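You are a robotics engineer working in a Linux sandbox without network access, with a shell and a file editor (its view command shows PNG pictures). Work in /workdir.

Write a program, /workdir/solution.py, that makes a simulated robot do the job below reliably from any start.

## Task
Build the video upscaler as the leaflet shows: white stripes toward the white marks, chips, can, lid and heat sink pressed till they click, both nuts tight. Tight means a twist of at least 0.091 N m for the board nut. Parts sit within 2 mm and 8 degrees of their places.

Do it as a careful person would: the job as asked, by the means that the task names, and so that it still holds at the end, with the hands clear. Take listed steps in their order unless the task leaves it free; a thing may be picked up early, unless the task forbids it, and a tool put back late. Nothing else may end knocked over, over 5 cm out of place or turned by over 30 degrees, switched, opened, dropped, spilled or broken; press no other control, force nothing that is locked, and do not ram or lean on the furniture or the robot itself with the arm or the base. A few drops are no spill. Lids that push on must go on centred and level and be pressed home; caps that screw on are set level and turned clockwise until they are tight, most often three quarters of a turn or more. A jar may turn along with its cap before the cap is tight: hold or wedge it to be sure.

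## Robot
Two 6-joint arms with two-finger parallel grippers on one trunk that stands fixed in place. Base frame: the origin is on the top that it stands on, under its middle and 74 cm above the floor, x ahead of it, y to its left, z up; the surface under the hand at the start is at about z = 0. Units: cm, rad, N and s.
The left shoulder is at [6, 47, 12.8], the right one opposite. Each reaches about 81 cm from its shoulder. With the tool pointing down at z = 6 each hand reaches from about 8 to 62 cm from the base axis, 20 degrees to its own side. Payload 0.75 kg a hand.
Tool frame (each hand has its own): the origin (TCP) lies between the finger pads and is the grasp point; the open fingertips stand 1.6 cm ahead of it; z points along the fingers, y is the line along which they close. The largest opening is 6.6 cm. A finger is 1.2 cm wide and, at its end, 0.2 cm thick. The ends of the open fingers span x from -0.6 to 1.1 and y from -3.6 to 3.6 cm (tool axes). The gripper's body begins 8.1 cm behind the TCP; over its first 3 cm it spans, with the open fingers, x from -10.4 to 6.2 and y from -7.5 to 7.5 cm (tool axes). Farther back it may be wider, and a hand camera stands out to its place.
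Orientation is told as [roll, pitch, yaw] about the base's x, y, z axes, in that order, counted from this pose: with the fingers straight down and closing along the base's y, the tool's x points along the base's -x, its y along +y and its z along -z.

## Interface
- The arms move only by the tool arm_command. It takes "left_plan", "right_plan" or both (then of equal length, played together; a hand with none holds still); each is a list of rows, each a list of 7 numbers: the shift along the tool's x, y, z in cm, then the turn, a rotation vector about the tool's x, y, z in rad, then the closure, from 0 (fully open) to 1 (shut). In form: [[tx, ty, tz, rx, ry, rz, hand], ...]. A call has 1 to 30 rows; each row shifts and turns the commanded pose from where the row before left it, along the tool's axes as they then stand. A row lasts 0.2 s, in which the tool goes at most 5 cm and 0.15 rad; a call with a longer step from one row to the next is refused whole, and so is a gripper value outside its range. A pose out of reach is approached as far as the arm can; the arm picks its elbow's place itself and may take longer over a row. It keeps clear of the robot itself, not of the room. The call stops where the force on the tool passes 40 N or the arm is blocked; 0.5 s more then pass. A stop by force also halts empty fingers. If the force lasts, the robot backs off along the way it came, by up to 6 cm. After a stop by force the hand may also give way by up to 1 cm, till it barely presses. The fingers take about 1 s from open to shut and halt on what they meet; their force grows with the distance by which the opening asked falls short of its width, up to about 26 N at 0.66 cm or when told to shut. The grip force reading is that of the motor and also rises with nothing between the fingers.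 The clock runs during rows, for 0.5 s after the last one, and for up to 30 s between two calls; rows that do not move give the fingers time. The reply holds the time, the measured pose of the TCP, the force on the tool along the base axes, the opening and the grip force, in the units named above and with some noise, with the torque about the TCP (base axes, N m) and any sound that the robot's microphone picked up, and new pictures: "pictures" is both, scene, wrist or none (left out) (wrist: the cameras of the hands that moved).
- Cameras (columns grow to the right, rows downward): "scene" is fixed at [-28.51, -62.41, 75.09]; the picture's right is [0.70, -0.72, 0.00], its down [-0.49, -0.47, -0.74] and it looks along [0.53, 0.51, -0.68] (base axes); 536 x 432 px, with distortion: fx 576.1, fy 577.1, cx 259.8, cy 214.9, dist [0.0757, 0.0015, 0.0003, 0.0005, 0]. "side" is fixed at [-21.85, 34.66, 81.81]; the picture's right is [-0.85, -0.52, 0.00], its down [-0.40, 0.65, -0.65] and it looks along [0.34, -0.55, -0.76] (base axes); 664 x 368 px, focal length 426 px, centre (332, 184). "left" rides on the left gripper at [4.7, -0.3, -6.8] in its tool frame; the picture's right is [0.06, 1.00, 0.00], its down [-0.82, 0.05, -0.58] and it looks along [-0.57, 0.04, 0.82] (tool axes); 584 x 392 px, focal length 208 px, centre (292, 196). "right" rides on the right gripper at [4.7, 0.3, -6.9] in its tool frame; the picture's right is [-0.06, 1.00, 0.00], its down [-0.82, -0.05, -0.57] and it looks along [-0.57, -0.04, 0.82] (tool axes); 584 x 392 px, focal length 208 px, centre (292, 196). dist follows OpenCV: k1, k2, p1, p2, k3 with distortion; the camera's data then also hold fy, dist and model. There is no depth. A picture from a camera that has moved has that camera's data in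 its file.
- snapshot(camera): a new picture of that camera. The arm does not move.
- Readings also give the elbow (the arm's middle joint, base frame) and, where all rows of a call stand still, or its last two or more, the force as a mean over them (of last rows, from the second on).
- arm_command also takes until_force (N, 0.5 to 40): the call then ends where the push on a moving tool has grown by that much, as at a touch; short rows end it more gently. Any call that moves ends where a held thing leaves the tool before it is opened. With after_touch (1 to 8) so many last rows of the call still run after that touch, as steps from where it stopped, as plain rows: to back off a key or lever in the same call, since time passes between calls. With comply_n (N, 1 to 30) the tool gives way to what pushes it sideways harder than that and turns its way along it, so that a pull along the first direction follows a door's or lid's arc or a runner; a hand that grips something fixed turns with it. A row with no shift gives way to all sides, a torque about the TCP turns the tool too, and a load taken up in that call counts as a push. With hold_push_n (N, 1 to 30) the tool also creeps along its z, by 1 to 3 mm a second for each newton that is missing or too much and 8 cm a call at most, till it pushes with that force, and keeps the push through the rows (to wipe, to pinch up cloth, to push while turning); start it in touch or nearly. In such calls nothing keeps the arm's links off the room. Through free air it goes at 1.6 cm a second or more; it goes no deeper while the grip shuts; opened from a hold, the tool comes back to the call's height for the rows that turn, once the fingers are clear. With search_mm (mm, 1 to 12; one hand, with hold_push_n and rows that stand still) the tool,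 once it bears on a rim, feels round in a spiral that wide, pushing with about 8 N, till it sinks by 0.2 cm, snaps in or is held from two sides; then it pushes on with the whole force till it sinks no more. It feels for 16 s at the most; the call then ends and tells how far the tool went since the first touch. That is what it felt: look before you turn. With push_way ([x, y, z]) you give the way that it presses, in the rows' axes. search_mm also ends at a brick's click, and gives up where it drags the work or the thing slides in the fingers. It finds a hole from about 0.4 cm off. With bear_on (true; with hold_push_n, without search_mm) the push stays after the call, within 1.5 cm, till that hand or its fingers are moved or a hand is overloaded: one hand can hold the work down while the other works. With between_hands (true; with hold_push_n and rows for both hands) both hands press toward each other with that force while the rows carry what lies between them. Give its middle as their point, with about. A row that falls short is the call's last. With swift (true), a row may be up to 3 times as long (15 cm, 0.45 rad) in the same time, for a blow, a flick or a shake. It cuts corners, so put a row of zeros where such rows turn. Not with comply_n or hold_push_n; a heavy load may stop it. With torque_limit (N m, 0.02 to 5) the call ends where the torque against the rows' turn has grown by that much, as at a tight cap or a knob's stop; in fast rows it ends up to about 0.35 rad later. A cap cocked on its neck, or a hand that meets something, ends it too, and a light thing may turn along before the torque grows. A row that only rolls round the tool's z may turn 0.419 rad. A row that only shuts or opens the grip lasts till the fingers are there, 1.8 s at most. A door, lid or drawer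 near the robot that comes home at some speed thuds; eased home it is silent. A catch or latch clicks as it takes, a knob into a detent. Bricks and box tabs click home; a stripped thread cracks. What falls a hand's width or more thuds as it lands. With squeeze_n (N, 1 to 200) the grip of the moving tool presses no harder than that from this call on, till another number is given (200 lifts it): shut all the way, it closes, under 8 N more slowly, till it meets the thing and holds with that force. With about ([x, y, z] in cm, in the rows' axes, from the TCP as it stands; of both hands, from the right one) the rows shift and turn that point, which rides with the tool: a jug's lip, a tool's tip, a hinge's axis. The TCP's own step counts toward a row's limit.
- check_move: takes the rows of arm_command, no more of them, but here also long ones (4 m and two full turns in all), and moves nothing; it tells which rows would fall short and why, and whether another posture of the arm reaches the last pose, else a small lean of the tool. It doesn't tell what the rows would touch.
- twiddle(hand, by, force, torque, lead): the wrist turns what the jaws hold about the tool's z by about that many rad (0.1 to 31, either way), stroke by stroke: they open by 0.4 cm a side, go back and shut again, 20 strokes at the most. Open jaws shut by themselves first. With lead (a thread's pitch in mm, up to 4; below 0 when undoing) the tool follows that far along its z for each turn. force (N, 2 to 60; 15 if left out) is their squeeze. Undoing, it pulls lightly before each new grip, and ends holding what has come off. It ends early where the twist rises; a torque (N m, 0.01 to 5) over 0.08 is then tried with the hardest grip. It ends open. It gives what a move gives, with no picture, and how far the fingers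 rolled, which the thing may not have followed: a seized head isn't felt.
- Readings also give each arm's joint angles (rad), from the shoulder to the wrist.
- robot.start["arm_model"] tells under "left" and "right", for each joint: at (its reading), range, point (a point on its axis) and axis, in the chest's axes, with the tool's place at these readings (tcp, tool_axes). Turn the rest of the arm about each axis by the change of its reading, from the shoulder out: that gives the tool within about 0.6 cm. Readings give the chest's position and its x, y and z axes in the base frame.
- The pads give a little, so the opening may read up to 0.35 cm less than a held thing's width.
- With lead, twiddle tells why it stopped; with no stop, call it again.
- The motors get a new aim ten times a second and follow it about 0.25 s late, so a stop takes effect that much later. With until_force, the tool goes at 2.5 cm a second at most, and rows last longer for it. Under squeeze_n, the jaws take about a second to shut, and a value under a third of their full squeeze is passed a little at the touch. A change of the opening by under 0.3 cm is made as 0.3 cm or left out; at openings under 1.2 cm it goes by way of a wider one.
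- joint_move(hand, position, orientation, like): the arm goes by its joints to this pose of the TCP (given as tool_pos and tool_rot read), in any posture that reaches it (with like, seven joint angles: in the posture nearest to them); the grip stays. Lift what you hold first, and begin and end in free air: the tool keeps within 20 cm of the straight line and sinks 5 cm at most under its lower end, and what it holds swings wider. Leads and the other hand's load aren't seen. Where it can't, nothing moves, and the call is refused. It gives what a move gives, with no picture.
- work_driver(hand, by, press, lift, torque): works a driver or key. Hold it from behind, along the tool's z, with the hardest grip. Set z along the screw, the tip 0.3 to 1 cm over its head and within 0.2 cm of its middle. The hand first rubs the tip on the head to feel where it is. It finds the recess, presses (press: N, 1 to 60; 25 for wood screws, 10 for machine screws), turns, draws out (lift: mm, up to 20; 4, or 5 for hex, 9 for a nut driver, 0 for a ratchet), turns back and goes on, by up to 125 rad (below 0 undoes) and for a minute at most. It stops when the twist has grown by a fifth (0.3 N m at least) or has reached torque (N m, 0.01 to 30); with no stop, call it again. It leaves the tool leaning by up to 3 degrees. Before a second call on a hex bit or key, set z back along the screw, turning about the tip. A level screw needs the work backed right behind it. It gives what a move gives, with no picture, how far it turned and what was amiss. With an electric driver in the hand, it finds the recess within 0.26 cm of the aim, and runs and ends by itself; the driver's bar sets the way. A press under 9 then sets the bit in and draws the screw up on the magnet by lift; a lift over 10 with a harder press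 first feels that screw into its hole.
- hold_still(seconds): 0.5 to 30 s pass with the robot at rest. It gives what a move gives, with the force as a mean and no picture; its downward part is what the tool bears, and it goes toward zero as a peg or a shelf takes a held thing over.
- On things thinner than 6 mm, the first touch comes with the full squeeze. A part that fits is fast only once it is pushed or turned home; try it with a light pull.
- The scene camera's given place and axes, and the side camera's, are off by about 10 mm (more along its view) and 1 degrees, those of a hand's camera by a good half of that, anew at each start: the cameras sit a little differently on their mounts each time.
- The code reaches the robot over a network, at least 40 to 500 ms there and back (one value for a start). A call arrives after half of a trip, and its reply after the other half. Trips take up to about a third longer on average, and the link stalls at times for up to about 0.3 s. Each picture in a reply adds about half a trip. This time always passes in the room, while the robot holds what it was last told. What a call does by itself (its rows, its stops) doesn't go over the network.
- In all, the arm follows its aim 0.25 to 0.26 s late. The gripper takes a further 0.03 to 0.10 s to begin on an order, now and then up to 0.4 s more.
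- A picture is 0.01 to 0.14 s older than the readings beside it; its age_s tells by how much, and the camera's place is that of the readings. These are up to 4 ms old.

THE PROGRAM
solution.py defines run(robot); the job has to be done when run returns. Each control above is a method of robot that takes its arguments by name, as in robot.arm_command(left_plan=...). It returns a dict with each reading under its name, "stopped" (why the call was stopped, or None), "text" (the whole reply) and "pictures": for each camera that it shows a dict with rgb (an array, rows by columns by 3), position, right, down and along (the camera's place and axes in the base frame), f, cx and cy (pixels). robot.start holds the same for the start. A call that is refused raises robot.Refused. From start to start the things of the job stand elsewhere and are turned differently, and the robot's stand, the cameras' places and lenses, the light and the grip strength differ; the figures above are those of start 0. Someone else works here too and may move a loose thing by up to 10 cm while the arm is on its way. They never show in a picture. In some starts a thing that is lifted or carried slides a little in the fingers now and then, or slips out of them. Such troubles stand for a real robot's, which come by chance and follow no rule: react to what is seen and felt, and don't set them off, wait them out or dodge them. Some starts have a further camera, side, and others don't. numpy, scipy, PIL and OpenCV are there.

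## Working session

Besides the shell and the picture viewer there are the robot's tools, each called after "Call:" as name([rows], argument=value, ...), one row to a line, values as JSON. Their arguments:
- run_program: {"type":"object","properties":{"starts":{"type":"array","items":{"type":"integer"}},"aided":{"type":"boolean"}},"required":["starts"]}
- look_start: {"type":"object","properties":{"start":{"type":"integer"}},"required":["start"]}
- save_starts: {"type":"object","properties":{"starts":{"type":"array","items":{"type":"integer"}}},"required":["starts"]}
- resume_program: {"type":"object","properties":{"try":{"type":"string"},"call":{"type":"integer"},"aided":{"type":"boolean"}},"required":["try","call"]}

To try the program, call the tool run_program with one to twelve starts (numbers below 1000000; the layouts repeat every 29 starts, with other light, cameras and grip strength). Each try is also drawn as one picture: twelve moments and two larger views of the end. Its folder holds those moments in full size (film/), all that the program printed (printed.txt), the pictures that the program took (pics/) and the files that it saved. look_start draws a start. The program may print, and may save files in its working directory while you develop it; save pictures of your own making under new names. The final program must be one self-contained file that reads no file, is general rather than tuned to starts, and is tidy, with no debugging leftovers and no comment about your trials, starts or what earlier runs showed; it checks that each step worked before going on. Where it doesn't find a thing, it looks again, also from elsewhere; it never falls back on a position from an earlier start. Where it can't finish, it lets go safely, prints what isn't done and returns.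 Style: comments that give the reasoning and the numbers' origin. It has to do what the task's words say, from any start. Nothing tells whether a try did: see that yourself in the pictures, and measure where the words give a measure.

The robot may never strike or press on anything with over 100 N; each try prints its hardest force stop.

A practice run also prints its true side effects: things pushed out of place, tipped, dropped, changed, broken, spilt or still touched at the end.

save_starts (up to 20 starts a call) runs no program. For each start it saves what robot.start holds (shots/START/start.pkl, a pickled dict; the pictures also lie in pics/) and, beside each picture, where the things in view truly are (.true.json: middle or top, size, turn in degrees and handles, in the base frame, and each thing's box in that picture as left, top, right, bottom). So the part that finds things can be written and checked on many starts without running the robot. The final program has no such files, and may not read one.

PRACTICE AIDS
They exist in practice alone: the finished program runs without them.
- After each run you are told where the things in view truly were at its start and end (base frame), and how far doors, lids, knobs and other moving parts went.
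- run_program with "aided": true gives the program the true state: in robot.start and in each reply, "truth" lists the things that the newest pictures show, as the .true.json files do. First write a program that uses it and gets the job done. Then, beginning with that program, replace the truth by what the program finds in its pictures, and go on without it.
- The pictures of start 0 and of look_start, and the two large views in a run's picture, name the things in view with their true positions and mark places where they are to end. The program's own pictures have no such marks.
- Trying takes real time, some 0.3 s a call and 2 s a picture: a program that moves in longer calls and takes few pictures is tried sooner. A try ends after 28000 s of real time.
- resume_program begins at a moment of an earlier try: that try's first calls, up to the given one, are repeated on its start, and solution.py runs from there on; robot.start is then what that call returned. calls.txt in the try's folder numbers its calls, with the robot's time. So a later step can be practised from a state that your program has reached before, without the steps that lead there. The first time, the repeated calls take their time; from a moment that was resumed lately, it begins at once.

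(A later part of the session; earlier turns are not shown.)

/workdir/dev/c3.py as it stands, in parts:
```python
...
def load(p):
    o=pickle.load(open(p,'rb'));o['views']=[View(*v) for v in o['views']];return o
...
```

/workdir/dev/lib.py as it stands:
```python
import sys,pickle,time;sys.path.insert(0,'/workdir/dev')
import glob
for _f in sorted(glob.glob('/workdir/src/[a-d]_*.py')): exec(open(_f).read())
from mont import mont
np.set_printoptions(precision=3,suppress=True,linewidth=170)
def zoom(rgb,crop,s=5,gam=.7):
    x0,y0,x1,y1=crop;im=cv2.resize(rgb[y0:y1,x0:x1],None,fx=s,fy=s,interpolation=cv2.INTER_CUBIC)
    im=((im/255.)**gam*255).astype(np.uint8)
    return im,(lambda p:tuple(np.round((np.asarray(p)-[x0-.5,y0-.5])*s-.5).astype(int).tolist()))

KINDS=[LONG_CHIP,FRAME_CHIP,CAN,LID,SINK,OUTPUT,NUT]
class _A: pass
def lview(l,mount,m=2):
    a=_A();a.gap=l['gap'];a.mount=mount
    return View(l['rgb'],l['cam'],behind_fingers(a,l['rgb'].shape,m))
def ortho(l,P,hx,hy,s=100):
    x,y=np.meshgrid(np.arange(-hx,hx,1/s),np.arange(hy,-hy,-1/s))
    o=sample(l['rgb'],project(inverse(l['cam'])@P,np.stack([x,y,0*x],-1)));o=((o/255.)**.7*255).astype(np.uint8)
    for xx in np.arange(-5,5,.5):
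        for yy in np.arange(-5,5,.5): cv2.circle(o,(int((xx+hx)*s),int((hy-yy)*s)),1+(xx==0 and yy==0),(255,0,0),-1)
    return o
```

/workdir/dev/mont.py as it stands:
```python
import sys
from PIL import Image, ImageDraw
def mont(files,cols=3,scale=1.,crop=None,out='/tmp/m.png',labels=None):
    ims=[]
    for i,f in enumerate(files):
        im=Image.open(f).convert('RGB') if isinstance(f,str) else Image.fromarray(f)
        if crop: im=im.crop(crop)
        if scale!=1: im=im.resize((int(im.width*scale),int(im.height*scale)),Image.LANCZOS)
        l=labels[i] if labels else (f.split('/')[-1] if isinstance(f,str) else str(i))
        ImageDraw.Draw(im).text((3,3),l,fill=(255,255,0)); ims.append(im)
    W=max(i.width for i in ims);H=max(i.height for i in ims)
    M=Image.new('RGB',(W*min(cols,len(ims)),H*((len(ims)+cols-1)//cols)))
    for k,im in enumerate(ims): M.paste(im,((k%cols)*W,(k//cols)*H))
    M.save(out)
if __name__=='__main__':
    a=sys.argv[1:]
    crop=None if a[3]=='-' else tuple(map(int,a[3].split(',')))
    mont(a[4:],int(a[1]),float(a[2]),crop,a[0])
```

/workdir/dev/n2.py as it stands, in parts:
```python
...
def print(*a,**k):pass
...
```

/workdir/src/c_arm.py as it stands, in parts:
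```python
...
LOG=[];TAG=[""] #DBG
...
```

View /tmp/a.png

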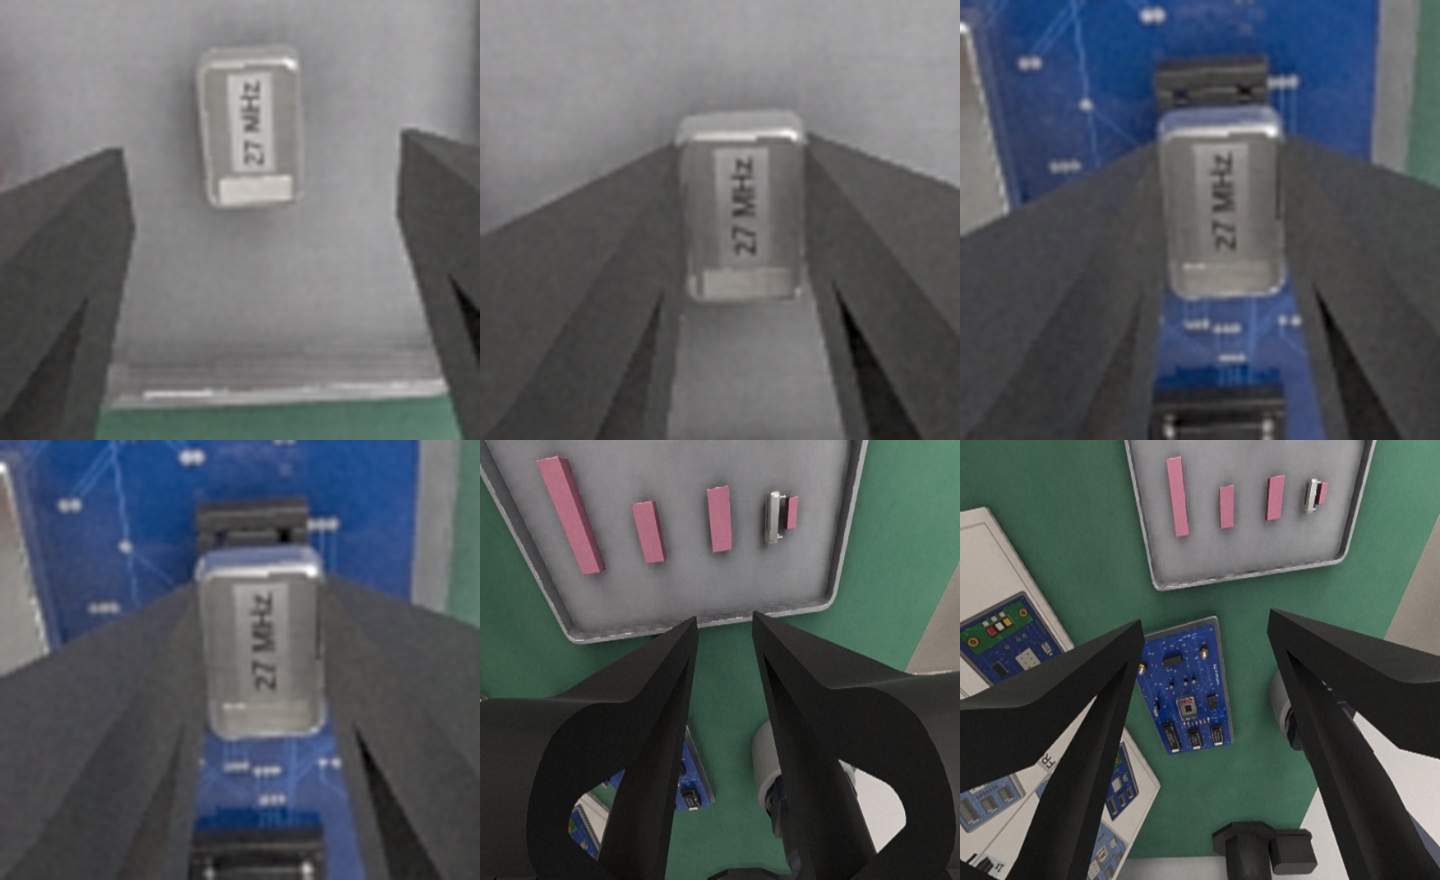

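```bash
cd /workdir && cat > dev/sl3.py <<'E'
exec(open('dev/lib.py').read())
import sys,re
rows=[]
for f in sorted(sum((glob.glob('runs/%s*/dbg.txt'%p) for p in sys.argv[1:]),[])):
    T=open(f).read().split('\n');LOG=None
    for i,l in enumerate(T):
        if 'has slid in the fingers' in l:
            if LOG is None: LOG,_,_,_,mount=pickle.load(open(f[:-7]+'log.pkl','rb'))
            t=float(T[i+1].split()[1]);pk=[x for x in T[:i] if x.startswith(' pick')][-1]
            d=[x for x in T[i:i+4] if x.startswith('  down')]
            m=re.findall(r'\((-?\d+) (-?\d+) (-?\d+)\|(-?\d+)\)',d[0])[-1] if d else None
            sl=np.fromstring(T[i-1].split('[')[1].split(']')[0],sep=' ')
            cl=np.fromstring(pk.split('closing [')[1].split(']')[0],sep=' ')
            nx=[x for x in T[i:i+12] if x.startswith(' recog')]
            pv=[x for x in T[:i] if x.startswith(' recog')][-1]
            P=lambda x:np.fromstring(x.split('[')[1].split(']')[0],sep=' ')
            rows.append((l[13:19],f[5:17],sl,m,cl[1],(P(nx[2])-P(pv)).round(2) if len(nx)>2 else None))
for r in sorted(rows,key=lambda r:(r[0],r[2][0])): print(*r)
E
python3 dev/sl3.py 032 033 034 035
```

```text
board  035_start147 [ 0.051 -0.006  0.   ] ('-5', '4', '10', '17') -0.061 [-0.06  0.07 -0.03]
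board  033_start141 [ 0.058 -0.006  0.   ] ('2', '1', '22', '17') 0.017 [ 0.11  0.21 -0.11]
board  032_start128 [ 0.06  -0.002  0.   ] ('-3', '2', '8', '17') -0.183 [-0.12  0.08  0.  ]
board  035_start160 [0.07  0.002 0.   ] ('3', '6', '11', '16') 0.055 [ 0.12  0.17 -0.  ]
board  032_start132 [ 0.086 -0.008  0.   ] ('8', '4', '19', '16') 0.014 [0.01 5.26 0.  ]
board  033_start134 [ 0.086 -0.017  0.   ] ('-1', '-5', '14', '16') -0.019 [-0.03  0.   -0.01]
board  032_start117 [ 0.09  -0.031  0.   ] ('-3', '5', '28', '14') -0.026 [ 0.03  0.16 -0.03]
board  033_start141 [ 0.099 -0.003  0.   ] ('-3', '12', '27', '15') -0.02 [0.14 0.33 0.03]
board  033_start130 [ 0.105 -0.005  0.   ] ('-6', '-7', '23', '15') -0.067 [0.   0.04 0.1 ]
board  033_start134 [ 0.115 -0.018  0.   ] ('4', '4', '33', '18') -0.062 [0.01 0.02 0.04]
clock  035_start156 [ 0.073 -0.    -0.   ] ('7', '0', '43', '12') 0.104 [16.43  5.12 -0.04]
clock  033_start141 [ 0.082 -0.003 -0.   ] ('-7', '6', '13', '16') -0.021 [-0.07  0.19 -0.02]
frame  033_start129 [0.09  0.015 0.   ] ('-10', '2', '12', '15') 0.021 [-0.03  0.16 -0.02]
frame  032_start121 [ 0.096 -0.002  0.   ] ('5', '-6', '10', '15') 0.032 [ 0.07  0.18 -0.06]
frame  033_start145 [0.096 0.001 0.001] ('1', '4', '26', '19') -0.041 [0.03 0.07 0.07]
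frame  033_start134 [ 0.099 -0.002  0.001] ('5', '3', '13', '20') 0.073 [ 0.12  0.1  -0.06]
frame  035_start151 [0.102 0.01  0.001] ('6', '1', '11', '16') -0.022 [0.02 0.04 0.07]
frame  035_start151 [0.11  0.004 0.001] ('12', '7', '45', '15') 0.05 [ 0.02  0.18 -0.01]
frame  033_start134 [ 0.134 -0.004  0.001] ('6', '6', '17', '15') -0.002 [-4.6  -0.13  0.03]
frame  035_start151 [0.149 0.004 0.001] ('1', '9', '52', '13') 0.081 [ 4.6  -0.59 -0.11]
frame  032_start129 [0.155 0.009 0.   ] None 0.001 None
frame  032_start130 [0.162 0.001 0.001] None -0.029 None
frame  035_start157 [ 0.18  -0.007  0.001] ('-1', '8', '21', '11') 0.016 [0.04 0.12 0.01]
frame  035_start157 [ 0.187 -0.008  0.001] ('0', '-3', '24', '18') 0.028 [ 0.12  0.18 -0.08]
heat s 034_start154 [0.062 0.008 0.   ] ('-1', '3', '8', '20') 0.044 [ 0.08  0.13 -0.06]
heat s 035_start157 [ 0.114 -0.023  0.001] ('-2', '4', '13', '21') 0.066 [ 0.26 -7.48 -0.05]
heat s 033_start134 [ 0.121 -0.022  0.001] ('-3', '-1', '11', '18') -0.005 [0.05 0.21 0.09]
heat s 035_start146 [ 0.141 -0.009 -0.   ] ('3', '6', '12', '16') 0.051 [ 0.06  0.12 -0.06]
heat s 033_start139 [ 0.152 -0.002 -0.   ] ('-4', '-7', '14', '14') -0.0 [-0.02  0.1  -0.04]
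heat s 035_start157 [ 0.161 -0.041  0.001] ('0', '11', '19', '15') -0.001 [-0.01  0.14  0.07]
heat s 035_start146 [ 0.193 -0.014 -0.   ] ('6', '0', '21', '23') -0.031 [-0.18  0.31  0.08]
long s 035_start150 [ 0.109 -0.006  0.   ] ('3', '3', '9', '15') -0.0 [0.01 0.07 0.05]
long s 035_start157 [ 0.196 -0.008  0.001] ('3', '3', '16', '16') 0.001 [ 0.02  0.12 -0.03]
output 033_start134 [ 0.129 -0.012 -0.   ] ('2', '0', '23', '16') -0.034 [-0.    0.13  0.01]
output 033_start137 [ 0.244 -0.003  0.001] ('4', '9', '48', '21') 0.007 [0.1  0.21 0.05]
output 033_start138 [0.249 0.018 0.001] ('2', '7', '40', '24') -0.007 [-0.18  0.33  0.01]
shield 032_start128 [ 0.068 -0.005  0.   ] ('-4', '1', '7', '19') -0.023 [-0.07  0.3  -0.05]
shield 032_start134 [ 0.096 -0.01  -0.   ] ('-1', '2', '11', '14') 0.032 [ 0.01  0.11 -0.03]
shield 032_start134 [ 0.102 -0.011  0.   ] ('1', '2', '28', '18') 0.029 [-1.38  0.69  2.75]
shield 033_start145 [ 0.115 -0.011  0.   ] ('-3', '-1', '21', '17') 0.017 [-0.03  0.06 -0.05]
shield 035_start151 [ 0.133 -0.003 -0.   ] ('0', '-3', '21', '16') 0.048 [0.07 0.05 0.02]
shield 035_start150 [ 0.159 -0.02   0.   ] ('-3', '0', '26', '21') 0.011 [-0.04  0.23  0.  ]
shield 033_start137 [ 0.165 -0.    -0.   ] ('2', '5', '30', '16') -0.022 [-0.12  0.16 -0.02]
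```

```bash
cd /workdir && ls && wc -l src/*.py && cat src/e_job.py
```

```text
dbg.txt
dev
m.png
mk.sh
pics
runs
shots
solution.py
src
src_v24
src_v27
start0
  142 src/a_geo.py
  221 src/b_see.py
  277 src/c_arm.py
  257 src/d_parts.py
  654 src/e_job.py
 1551 total
# ----------------------------------------------------------------------------------------- job
@dataclass
class Step:
    """A part's place: its top's middle in the board's frame when it is home (cm)."""
    kind: Kind
    place: tuple
    rim: float  # how much higher it stands where it has missed its seat and rests on top
    entered: float  # below this height it has found its seat

    @property
    def seat(self):
        return level(*self.place)


# In the leaflet's order. The places are measured in pictures of the board, the heights felt with
# the fingers. A part that has entered rests on its detent, 0.14 cm above home; a nut stands on
# its stud until it is turned.
STEPS = [Step(LONG_CHIP, (-5.0, 4.0, 0.8), 0.44, 0.33),
         Step(FRAME_CHIP, (-6.2, 0.0, 0.8), 0.44, 0.33),
         Step(FRAME_CHIP, (-6.2, -4.0, 0.8), 0.44, 0.33),
         Step(CAN, (-0.4, -4.2, 1.0), 0.32, 0.24),
         Step(LID, (-0.2, -0.2, 0.8), 0.74, 0.4),
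         Step(SINK, (1.4, 4.2, 2.6), 1.51, 0.5),
         Step(OUTPUT, (6.8, 0.0, 2.3), 0.73, 0.2),
         Step(NUT, (6.8, 4.4, 2.16), 0.61, 0.72),
         Step(NUT, (6.8, -4.4, 2.16), 0.61, 0.72)]
TRAY_FLOOR = 0.4  # cm above the bench
CLEAR = 4.7  # cm above the bench; the fitted heat sink, the tallest thing, ends at 4.0
SPARE = 1.6  # cm by which the fingers open wider than a part
# How far a fit may go in each part of the twist.
FLAT = [0.3, 0.3, 0, 0, 0, 0.1]  # a part that lies on a known floor
ON_BENCH = [0.5, 0.5, 0.05, 0.003, 0.003, 0.05]  # the board is known to lie level
IN_HAND = [0.3, 0.05, 0, 0, 0, 0.003]  # between the fingers, it is free only along them
AHEAD = np.pi / 2  # the hand's yaw with its camera toward the right shoulder
STROKE = 2.4  # rad; the wrist has room for half of it either way at both studs
PITCH = 0.1  # cm; a nut sinks 0.6 cm in six turns
TIGHT = 0.091  # N m, from the task
SPARE_PLACE = (31, -38)  # where a stray part is laid down: beyond the tray, beside the leaflet
# Places to look from. Each set covers the bench between the trunk, the leaflet and the shoulder.
SIGHTS = [(17, 2), (14, -7), (13, -15), (13, -22), (13, -29), (24, -35)]
MORE_SIGHTS = [(20, -28), (12, -26), (5, -24), (5, -17), (12, -18), (20, -19), (18, -9), (16, 7)]


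def over(part, height, back=0.0):
    """The hand over a part with its fingertips at that height, and drawn back along the part."""
    return part @ hand_at(-back, 0, height, np.pi)


def way_over(tool, target, clear):
    """Poses that lead up, across and down, the fingertips at least `clear` above the bench."""
    far = apart(target, tool) > 1
    start, end = (shifted(p, (0, 0, max(0, far * (clear + TIP) - p[2, 3]))) for p in (tool, target))
    # The arm holds back within 15 cm of the trunk's axis, so the way bends round it.
    radii = np.minimum([np.linalg.norm(p[:2, 3]) for p in (start, end)], 15)
    way = []
    for share in np.linspace(0, 1, int(apart(end, start) / 2.5) + 2):
        point = moved(start, gap_between(end, start) * share)
        point[:2, 3] *= max(1, np.interp(share, (0, 1), radii) / np.linalg.norm(point[:2, 3]))
        way.append(point)
    return way + [target]


def in_the_open(part):
    """Not on the leaflet, whose drawings look like the parts, nor at or behind the trunk."""
    x, y = part[:2, 3]
    return (x < 25 or y < -26) and x > -3 and np.hypot(x, y) > 9


def cross_sights(views, poses):
    """A part has been placed in two views at a guessed height. Returns the shift that takes the
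    second pose to where the two lines of sight meet."""
    rays = [p[:3, 3] - v.camera[:3, 3] for v, p in zip(views, poses)]
    first, second = (ray / ray[2] for ray in rays)
    parting = first - second
    return second * (parting @ (poses[1] - poses[0])[:3, 3]) / (parting @ parting)


def recognise(kind, view, guess, half):
    """The likeness and exact pose of a part close to a guess, its stripe at either end."""
    turns = np.arange(-0.25, 0.26, 0.05) if kind.symmetry else np.zeros(1)
    if kind.symmetry == 1:
        turns = np.r_[turns, turns + np.pi]
    likeness, part = search_part(kind, view, guess[:3, 3], half, yaw_of(guess) + turns, 0.05)[0]
    part, contrast = fit_part(kind, view, part, FLAT)
    print(' recog %.2f %.0f %.2f'%(likeness,contrast,fit_part.ex),part[:3,3],round(np.degrees(yaw_of(part)),1)) #DBG
    return likeness * kind.is_marked(contrast), part


def surely_borne(twists):
    """The mean of the two highest readings, which a single false one cannot carry."""
    return np.mean(sorted([0, 0, *twists])[-2:])


class Builder:
    def __init__(self, robot):
        self.robot, self.arm = robot, Arm(robot, "right")
        # The last two come from a fit that breaks down on a picture.
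        self.faults = (Trouble, robot.Refused, ValueError, cv2.error)
        self.board = None
        self.slid = np.zeros(3)  # how far the board has been slid
        self.done = []
        self.scans = []  # the bench as it was before the present part was taken
        self.taken = None  # where they show that part; None as long as it lies ready
        self.held = None  # the kind of part in the fingers
        self.grasp = None  # where the hand can lay that part down again
        self.seated = False  # the present part may be in its seat
        self.homes = []  # the heights read at the parts that have clicked home
        self.idle = [0.03] * 3  # the wrist's friction, N m; read anew whenever a nut runs free

    def go(self, target, clear=CLEAR):
        # Friction leaves the hand up to 1 cm off; with more, it goes again from a fresh aim.
        for slack in (1.1, 2.5):
            if self.arm.travel(*way_over(self.arm.tool, target, clear), slack=slack):
                return
            if self.arm.reply["stopped"]:
                raise Trouble(self.arm.reply["stopped"])
        raise Trouble("the hand does not get where it should")

    # ---- the board

    def make_room(self):
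        """Takes the left hand away where it starts over the work, and the right one there."""
        left = Arm(self.robot, "left")
        if left.tool[1, 3] < 30:
            left.play(left.rows(left.chain.forward(left.q + [0, -0.3, 0.2, 0, 0, 0])))
            left.travel(hand_at(26, 42, 26, 0))
        self.go(hand_at(18, -25, 18, AHEAD))
        self.arm.reset_aim()

    def find_board(self):
        """Looks for the board from one place after another. A false pose matches few pads."""
        for x, y in ((17, 1), (17, 7), (17, -6), (21, 3), (12, 7), (15, -12)):
            self.go(hand_at(x, y, 13, AHEAD))
            view = self.arm.look()
            board, pads, pixels = search_board(view.rgb, view.camera, (x, y), 12)
            print('find_board',len(pads),to_twist(board)) #DBG
            if len(pads) >= 14:
                self.board = level(*board[:2, 3], BOARD_TOP, yaw_of(board))
                return view, board, pads, pixels
        raise Trouble("the board is not to be seen")

    def survey(self):
        """Finds the board and, with its pads as marks, how the arm and its camera really stand."""
        arm = self.arm
        arm.offsets, arm.mount, arm.closure = np.zeros(6), MOUNT, 0.0
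        view, board, pads, pixels = self.find_board()
        sights, pictures = [(arm.q, pads, pixels)], [view.rgb]
        x, y = max(board[0, 3], 16), min(board[1, 3], 4)  # clear of the trunk and within reach
        # Different heights, turns and leans tell the joints' offsets from the camera's.
        for dx, dy, z, yaw, lean in ((0, 0, 7, 0, 0), (-2, -4, 6, 0.5, 0.25),
                                     (4, -4, 7, -0.5, -0.25), (4, -8, 12, 0, 0.35),
                                     (-2, -9, 6, -0.3, 0), (3, -1, 9, 0.7, -0.3)):
            arm.travel(hand_at(x + dx, y + dy, z, AHEAD + yaw, lean))
            view = arm.look()
            pictures.append(view.rgb)
            _, pads, pixels = fit_board(view.rgb, view.camera, board, [1, 1, 1, 0.05, 0.05, 0.05])
            if len(pads) < 20:
                _, pads, pixels = search_board(view.rgb, view.camera, board[:2, 3], 3)
            if len(pads) >= 14:
                sights.append((arm.q, pads, pixels))
            board, miss = calibrate(arm, sights, board)
        found = square_fingers(arm, pictures)
        print('survey',len(sights),round(miss,2),round(found,2),arm.offsets,to_twist(inverse(MOUNT)@arm.mount),to_twist(board)) #DBG
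        # A sound fit misses by about 0.2 px and finds two thirds of the fingers' outline.
        if len(sights) < 5 or miss > 0.5 or found < 0.3:
            raise Trouble("the pictures of the board do not agree")
        self.board = board

    def approach(self, where, clear=CLEAR):
        """Goes to a pose in the board's frame and measures the board from there.

        What the readings are off by in this posture then cancels. Returns the view.
        """
        # Once fitted, the output board hides the pads around it, so the middle ones must serve.
        sight = over(level(0, where[1, 3] / 2, 0), 4.5) if len(self.done) > 6 else where
        for _ in range(3):
            flat = level(*self.board[:2, 3], BOARD_TOP, yaw_of(self.board))
            self.go(flat @ sight, clear)
            view = self.arm.look()
            board, pads, _ = fit_board(view.rgb, view.camera, flat, ON_BENCH)
            print('  board',len(pads),to_twist(inverse(flat)@board)) #DBG
            if len(pads) >= 7:
                self.board = board
                if sight is not where:
                    self.go(board @ where, clear)
                    view = self.arm.look()
                return view
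            self.find_board()  # it has been moved
            if apart(self.board, flat) > 2 and self.cramped(np.zeros(3)) > 2.2:
                raise Trouble("the board has been moved out of easy reach")
        raise Trouble("the board is not to be seen from close by")

    def scan(self, places, height=13):
        """Views from above some places, with the fingers wide open so that they hide little."""
        self.arm.closure, views = 0.0, []
        for x, y in places:
            self.go(hand_at(x, y, height, AHEAD))
            views.append(self.arm.look())
        return views

    def cramped(self, shifts):
        """By how many cm the seats left would be out of easy reach, were the board shifted."""
        seats = carry(self.board, [step.place for step in STEPS[len(self.done):]])
        seats = (seats + shifts[..., None, :])[..., :2]
        # Beyond 55 cm from the shoulder the elbow is nearly straight; the gripper needs 9 cm
        # from the trunk's axis, and 3.5 more allow for the joints' offsets.
        far = np.linalg.norm(seats - self.arm.chain.points[0, :2], axis=-1).max(axis=-1) - 55
        near = 12.5 - np.linalg.norm(seats, axis=-1).min(axis=-1)
        return np.maximum(far, 0) + np.maximum(near, 0)

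    def covered(self, views, shifts):
        """How many square cm of other things the board would run into, were it shifted."""
        middle, yaw, step = self.board[:2, 3], yaw_of(self.board), 0.5
        grid = bench_grid(middle, 24, 0, step)
        # The board's base is 19.6 by 13.6 cm; it is given 0.7 cm more all round.
        free = bare_bench(views, grid) | (draw([(slab(10.6, 7.6), 1)], 24, step, yaw) > 0)
        cells = correlate([np.float32(~free)], [draw([(slab(10.5, 7.5), 1)], 14, step, yaw)])
        i, j = (np.clip(np.round(shifts[..., k] / step).astype(int), -20, 20) + 20 for k in (0, 1))
        return cells[j, i] * step ** 2

    def bring_board_near(self):
        """Where seats are out of easy reach, slides the board as little as will do.

        The limits of easy reach leave 2.2 cm in hand, so a board once slid is not slid for less.
        """
        shifts = bench_grid((0, 0), 10, 0, 0.5).reshape(-1, 3)
        for _ in range(2):
            if self.cramped(np.zeros(3)) < (2.2 if self.slid.any() else 1.2):
                return
            views = self.scan(SIGHTS[2::-1])
            cost = (self.cramped(shifts) + 0.1 * np.linalg.norm(shifts, axis=1)
                    + 0.2 * self.covered(views, shifts))
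            shift = shifts[cost.argmin()]
            print('cramped',self.cramped(np.zeros(3)),self.cramped(shift),self.covered(views,shift),shift) #DBG
            if np.linalg.norm(shift) < 1:
                return
            self.slide_board(shift)

    def slide_board(self, shift):
        """Slides the board by the header, or by the jack block once that stands over it."""
        arm = self.arm
        width, top = (OUTPUT.width, 2.3) if len(self.done) > 6 else (2.6, 0.8)
        handle = level(6.8, 0, top)
        arm.closure = 1 - (width + SPARE) / OPENING
        self.approach(over(handle, 2.0))
        before, grasp = self.board, over(self.board @ handle, -0.45)
        arm.travel(shifted(grasp, (0, 0, 1.5)), pace=1)
        arm.descend(grasp, 0, 0.6)
        arm.grip(0)
        print('slide gap',arm.gap) #DBG
        if abs(arm.gap - width) < 0.4:
            goal = shifted(arm.tool, shift)
            arm.travel(goal, pace=0.4)
            for _ in range(2):  # the board's friction holds the soft arm back
                print('  slide lag',gap_between(goal, arm.tool)[:3],arm.force) #DBG
                arm.nudge(np.clip(gap_between(goal, arm.tool), -0.8, 0.8) * [1, 1, 0, 0, 0, 0])
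        arm.let_go(width + SPARE, 2)
        self.find_board()
        self.slid[:2] += (self.board - before)[:2, 3]

    # ---- the parts

    def on_board(self, points):
        return np.all(np.abs(carry(inverse(self.board), points)[..., :2]) < (9.8, 6.8), axis=-1)

    def candidates(self, kind, views):
        """Where the views show something like the part off the board, the likeliest first.

        From afar a part's likeness is up to 0.2 less than from close by.
        """
        turns = np.arange(-1.5, 1.6, 0.15) - AHEAD if kind.symmetry else [-AHEAD]
        found = []
        for view in views:
            middle = (*view.camera[:2, 3] + (0, 4), TRAY_FLOOR + kind.stand + kind.tall)
            for likeness, part in search_part(kind, view, middle, 16, turns):
                if (likeness > kind.least - 0.2 and in_the_open(part)
                        and not self.on_board(part[:3, 3])):
                    # Foam blocks and rims can have a part's outline, but they lack its mark.
                    contrast = fit_part(kind, view, part, FLAT)[1]
                    found.append((likeness + 0.25 * kind.is_marked(contrast), part))
        found.sort(key=lambda f: -f[0])
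        print(' cand',kind.name,' | '.join('%.2f %s %d'%(s,P[:2,3].round(1),np.degrees(yaw_of(P))) for s,P in found[:5])) #DBG
        return [part for _, part in found]

    def measure(self, kind, part):
        """Looks closely from two places. Returns the part's pose, or None if it is not there."""
< truncated lines 306-363 >
...kind.name)
        arm.grip(0)
        self.check_grip(kind)
        before=part #DBG
        view = arm.look()
        # The fingers have centred and squared it; the picture tells the rest.
        middle = inverse(part) @ arm.tool @ inverse(over(np.eye(4), 0))
        part, _ = fit_part(kind, view, part @ level(0, middle[1, 3], 0, yaw_of(middle)), IN_HAND)
        explained=fit_part.ex #DBG
        grip = inverse(arm.tool) @ part
        print(' pick z %.2f'%part[2,3],'closing',to_twist(inverse(before)@part)[[0,1,5]],'held',to_twist(inverse(before)@grasp@grip),round(explained,2),arm.gap) #DBG
        self.held, self.grasp = kind, arm.tool
        if self.taken is None:
            self.taken = part
        arm.rise(1)
        return grip

    # ---- parts that have slid or slipped out

    def find_stray(self, before):
        """Where the bench has changed since an earlier scan, at half a part's height."""
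        grid = bench_grid((16, -13), 27, 0.7, 0.15)
        grid[self.on_board(grid), 2] = BOARD_TOP + 0.6
        # The place that the part has left has changed too, and counts only if no other has.
        spots = [(weight * (1 if apart(spot, self.taken) > 2 else 0.2), spot)
                 for weight, spot in find_changes(before, self.scans, grid) if in_the_open(spot)]
        print(' changes',' | '.join('%.0f %s %d'%(s,P[:3,3].round(1),np.degrees(yaw_of(P))) for s,P in sorted(spots,key=lambda s:-s[0])[:4])) #DBG
        return max(spots + [(2, self.taken)], key=lambda s: s[0])[1]

    def fetch(self, kind, spot):
        """Takes up a stray part however it lies: the jaws shut ever lower till they have it."""
        arm = self.arm
        yaw = yaw_of(spot) + np.pi / 2 * (kind.width > kind.length)
        # The gripper's long side keeps away from the trunk, and farther out from the leaflet.
        first = -AHEAD - (2.1 if spot[0, 3] < 20 else 1.05)
        bench = over(level(*spot[:2, 3], 0, first + (yaw - first) % np.pi), 0)
        top = spot[2, 3] + kind.tall + 0.7  # it may lie on other parts
        opening, caught = max(kind.width, kind.tall) + SPARE + 0.4, False
        arm.closure = 1 - opening / OPENING
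        self.go(shifted(bench, (0, 0, top + 1.2)))
        for height in np.arange(top, 0.1, -0.22):
            borne = arm.descend(bench, height, top) > height + 0.15
            arm.grip(0)
            print('  fetch',round(height,2),borne,arm.gap) #DBG
            if borne or caught and arm.gap > 0.5:
                break
            caught = arm.gap > 0.5  # only by its top edge, so they go a step lower
            arm.grip(opening)
        if not any(-0.35 < arm.gap - size < 0.08 for size in (kind.width, kind.length, kind.tall)):
            raise Trouble("the fingers do not get hold of the stray %s" % kind.name)
        # If they have hold of something fitted, the board comes along and its pads stay put.
        pads = []
        for rise in (0, 1.2):
            arm.rise(rise)
            view = arm.look()
            pads.append(len(fit_board(view.rgb, view.camera, self.board, ON_BENCH)[1]))
        print('  pads',pads) #DBG
        if pads[1] < pads[0] / 2 - 3:
            arm.rise(-1.2)
            raise Trouble("the board comes along with the %s" % kind.name)
        self.held, self.grasp = kind, hand_at(*SPARE_PLACE, 0.1, 0)
        self.go(hand_at(*spot[:2, 3], CLEAR + kind.tall, AHEAD))  # the wrist has no short way round

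    def lay_down(self):
        """Sets the held part down gently: where it was taken, or a stray one on the bare bench."""
        arm, kind = self.arm, self.held
        self.go(shifted(self.grasp, (0, 0, kind.tall + 1.2)), CLEAR + kind.tall)
        arm.descend(self.grasp, 0, kind.tall + 1)
        self.held = None
        arm.let_go(arm.gap + SPARE, 3)

    def retrieve(self, kind):
        """Finds a part that has slipped out. Returns its pose once it can be taken properly."""
        before, self.scans = self.scans, self.scan(SIGHTS)
        self.taken, looks = self.find_stray(before), on_any_ground(kind)
        near = [part for part in self.candidates(looks, self.scans) if apart(part, self.taken) < 3]
        part = self.measure(looks, near[0]) if near else None
        if part is None:
            # It lies askew, on the board or the wrong way round. Laid crosswise on the bare
            # bench, it can be taken whichever way its stripe points.
            self.fetch(kind, self.taken)
            yaw = np.pi if abs(self.arm.gap - kind.width) < 0.35 else -AHEAD
            self.lay_down()
            part = self.measure(looks, level(*SPARE_PLACE, kind.tall, yaw))
        if part is None:
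            raise Trouble("the %s does not lie right side up" % kind.name)
        return part

    def back_off(self):
        """Lays down what the fingers still hold, and gets clear."""
        arm = self.arm
        arm.play(arm.rest(1))
        if self.held and arm.gap > 0.5:
            self.seated = False
            self.lay_down()
            self.taken = None
        else:
            self.held = None
            arm.let_go(arm.gap + SPARE * (arm.closure == 1), 3)
        arm.reset_aim()
        self.go(hand_at(*SIGHTS[1], 13, AHEAD))

    # ---- fitting

    def insert(self, step, grip):
        """Carries a part to its seat and lowers it till it has entered.

        If it lands on the rim, it is measured and lowered again, then a little to each side.
        """
        arm, kind = self.arm, step.kind
        for dx, dy in ((0, 0), (0, 0), (0, 0.06), (0, -0.06), (0.08, 0), (-0.08, 0)):
            hover = step.seat @ level(0, 0, step.rim + 1.5) @ inverse(grip)
            view = self.approach(hover, CLEAR + kind.tall - kind.depth)
            self.check_grip(kind)
            now, _ = fit_part(kind, view, arm.tool @ grip, IN_HAND)
            explained=fit_part.ex #DBG
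            slip = to_twist(inverse(arm.tool @ grip) @ now)
            print('  in hand',slip[[0,1,5]],round(explained,2),arm.gap) #DBG
            # Two looks at a held part agree to 0.03 cm. One that has slid down seems shifted too,
            # by how much is not to be told, so it is laid down and taken afresh.
            if np.linalg.norm(slip[:2]) > 0.05:
                raise Trouble("the %s has slid in the fingers" % kind.name)
            goal = self.board @ step.seat @ level(dx, dy, 0) @ inverse(grip)
            self.seated = True  # should it slip out from here on
            height = arm.descend(goal, -0.1, step.rim + 0.15)
            self.check_grip(kind)
            if height < step.entered:
                self.held = None
                return
            arm.rise(0.8)
        raise Trouble("the %s does not enter its seat" % kind.name)

    def feel(self, step):
        """Rests the shut fingertips on a part in its seat. Returns how far above home it is."""
        arm = self.arm
        self.approach(over(step.seat, 2.0))
        arm.grip(0)
        home = over(self.board @ step.seat, 0)
        arm.travel(shifted(home, (0, 0, 1.5)), pace=0.5)
        height = arm.descend(home, -0.35, step.entered + 0.3) - np.mean(self.homes or [0])
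        print('  feel',round(height,2)) #DBG
        # An empty seat lies lower: the highest, a nut's bare stud, by 0.26 cm.
        if not -0.17 < height < step.entered + 0.03:
            self.seated = False
            raise Trouble("the %s is not in its seat" % step.kind.name)
        return height

    def press(self, step, clicked):
        """Presses a part home with the shut fingertips, till it clicks.

        One that has `clicked` on its way in is pressed too: the fingers may have lifted it again.
        """
        arm, clicks = self.arm, self.arm.clicks
        self.feel(step)
        s='' #DBG
        # Push fits take up to 25 N, and the robot stops at 40 N.
        for _ in range(14):
            if arm.clicks > clicks or arm.force[2] > 33 or not arm.push(3):
                break
            s+=' (%d %d %d|%.0f)'%(*np.round(-gap_between(over(self.board@step.seat,0),arm.tool)[:3]*100),arm.force[2]) #DBG
        height = arm.tool[2, 3] - over(self.board @ step.seat, 0)[2, 3]
        print('  press',s[-100:],round(height,2),arm.force,arm.clicks-clicks) #DBG
        if arm.clicks > clicks:
            self.homes.append(height)
            arm.push(3)  # follows it all the way down
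        arm.let_go(0, 2.5)
        # A click may go unheard; a part that lies level with its seat under 33 N is home too.
        if arm.clicks == clicks and not clicked and height - np.mean(self.homes or [0]) > 0.07:
            raise Trouble("the %s does not click" % step.kind.name)

    def stroke(self, end, twists):
        """Turns the held nut till the wrist reads `end`, and notes the twists that it bears.

        A fast turn ends where the torque rises. From there the hand creeps, and the twist is read
        at rest, less the wrist's friction; it is taken a third beyond what is asked.
        """
        arm, creeps = self.arm, 0
        while arm.q[5] < end - 0.1 and creeps < 6 and surely_borne(twists) < 1.35 * TIGHT:
            if creeps == 0 and arm.roll(end - arm.q[5], 0.2, torque_limit=0.07):
                self.idle.append(arm.torque)
                twists.clear()
                break
            arm.roll(0.12, 0.12)
            twists.append(arm.twist() - np.median(self.idle))
            print('  creep',len(self.idle),round(end-arm.q[5],2),round(twists[-1],3),round(np.median(self.idle),3),arm.gap) #DBG
            creeps += 1
            if creeps > 1 and max(twists[-2:]) < TIGHT / 2:  # the rise was a false one
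                break

    def turn_nut(self, step):
        """Screws the held nut down stroke by stroke. Returns the twist that it surely took."""
        arm, twists = self.arm, []
        end, height = arm.q[5] + STROKE / 2, arm.tool[2, 3]
        lowest = over(self.board @ step.seat, -NUT.depth)[2, 3]
        s='' #DBG
        for _ in range(26):  # six turns take 16 strokes
            self.check_grip(NUT)
            self.stroke(end, twists)
            if surely_borne(twists) > 1.2 * TIGHT or len(twists) > 5:
                break
            arm.ease()
            s+=' %.0f|'%arm.force[2] #DBG
            arm.grip(NUT.width + 0.8)
            arm.roll(end - STROKE - arm.q[5], 0.4)
            height = max(lowest, height - PITCH * STROKE / (2 * np.pi))
            s+='%d'%(100*(arm.tool[2,3]-height)) #DBG
            if abs(arm.tool[2, 3] - height) > 0.15:  # the hand follows the nut down
                arm.push(2 * np.sign(arm.tool[2, 3] - height))
            arm.grip(0)
        print('  strokes',s) #DBG
        print('  nut',_,arm.tool[:3,3],round(arm.tool[2,3]-lowest,2)) #DBG
        # Fingertips that rub on the output board, 0.4 cm lower, would add to the twist.
        return surely_borne(twists) * (arm.tool[2, 3] > lowest - 0.3)

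    def feel_and_leave(self, step):
        height = self.feel(step)
        self.arm.let_go(0, 1.5)
        return height

    def retake_nut(self, step, height):
        """Takes hold of a nut on its stud, from just above it."""
        arm = self.arm
        arm.grip(NUT.width + SPARE)
        arm.descend(over(self.board @ step.seat, height - NUT.depth), 0.1, 0.9)
        arm.grip(0)

    def tighten(self, step):
        """Turns the held nut till it is both down on the output board and tight.

        The twist is read to about a twentieth, which is the least margin that will do.
        """
        arm = self.arm
        for margin in (1.2, 1.1, 1.05):
            twist = self.turn_nut(step)
            arm.grip(NUT.width + 1)
            arm.rise(3.5)
            arm.reset_aim()
            height = self.feel_and_leave(step)
            print('  nut height',round(height,2),round(twist,3)) #DBG
            if height < 0.2 and twist > margin * TIGHT:
                return
            self.retake_nut(step, height)
        raise Trouble("the nut is not tight: it took %.3f N m" % twist)

    def fit(self, step):
        """Does one step of the leaflet, or takes it up where its last try left the part."""
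        arm, kind = self.arm, step.kind
        clicks = arm.clicks
        if not self.seated:
            if self.taken is None:
                self.bring_board_near()
            grip = self.pick(kind, self.find(kind) if self.taken is None else self.retrieve(kind))
            clicks = arm.clicks
            self.insert(step, grip)
            if kind is not NUT:
                arm.let_go(kind.width + SPARE, kind.depth + 1.8)
        elif kind is NUT:
            self.retake_nut(step, self.feel_and_leave(step))
        elif kind is OUTPUT:
            self.feel_and_leave(step)
        if kind is NUT:
            self.tighten(step)
        elif kind is not OUTPUT:
            self.press(step, arm.clicks > clicks)

    def persist(self, action, tries):
        """Runs an action till it works; in between, it lays down what it holds."""
        for attempt in range(tries):
            try:
                if attempt:
                    self.back_off()
                return action()
            except self.faults as trouble:
                print("Trouble:", trouble)
                self.arm.look();print('  TRUTH',self.arm.reply['time_s'],[(u['name'][:6],u['centre'],u['yaw'],u['tilt']) for u in self.arm.reply.get('truth',[]) if u['name']==TAG[0] or 'upsc' in u['name']]) #DBG
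        raise Trouble("%d tries have failed" % tries)

    def build(self):
        self.make_room()
        TAG[0]='survey' #DBG
        self.persist(self.survey, 3)
        for step in STEPS:
            TAG[0]=step.kind.name;print('==',step.kind.name,self.arm.reply['time_s']) #DBG
            self.taken, self.seated = None, False
            self.persist(lambda: self.fit(step), 8)
            self.done.append(step)
        TAG[0]='end' #DBG
        if np.linalg.norm(self.slid) > 3:  # nothing may end over 5 cm out of its place
            self.persist(lambda: self.slide_board(-self.slid), 3)
        self.go(hand_at(17, -3, 14, AHEAD));self.arm.grip(OPENING);self.arm.look() #DBG

    def withdraw(self):
        """Leaves the hand empty and well clear of the work."""
        if self.held or self.arm.tool[2, 3] < CLEAR + TIP:
            self.back_off()
        self.go(hand_at(18, -25, 18, AHEAD))


def run(robot):
    np.set_printoptions(precision=3,suppress=True,linewidth=200) #DBG
    builder = Builder(robot)
    for action in (builder.build, builder.withdraw):
        try:
            action()
        except builder.faults as trouble:
            print("Stopped:", trouble)
        except Exception: import traceback;print(traceback.format_exc()) #DBG
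    left = [step.kind.name for step in STEPS[len(builder.done):]]
    print("Not done: " + ", ".join(left) if left else "All parts are fitted.")
    import pickle;pickle.dump((LOG,builder.board,None,builder.arm.offsets,builder.arm.mount),open('log.pkl','wb')) #DBG
    print('END',builder.arm.reply['time_s']) #DBG
```

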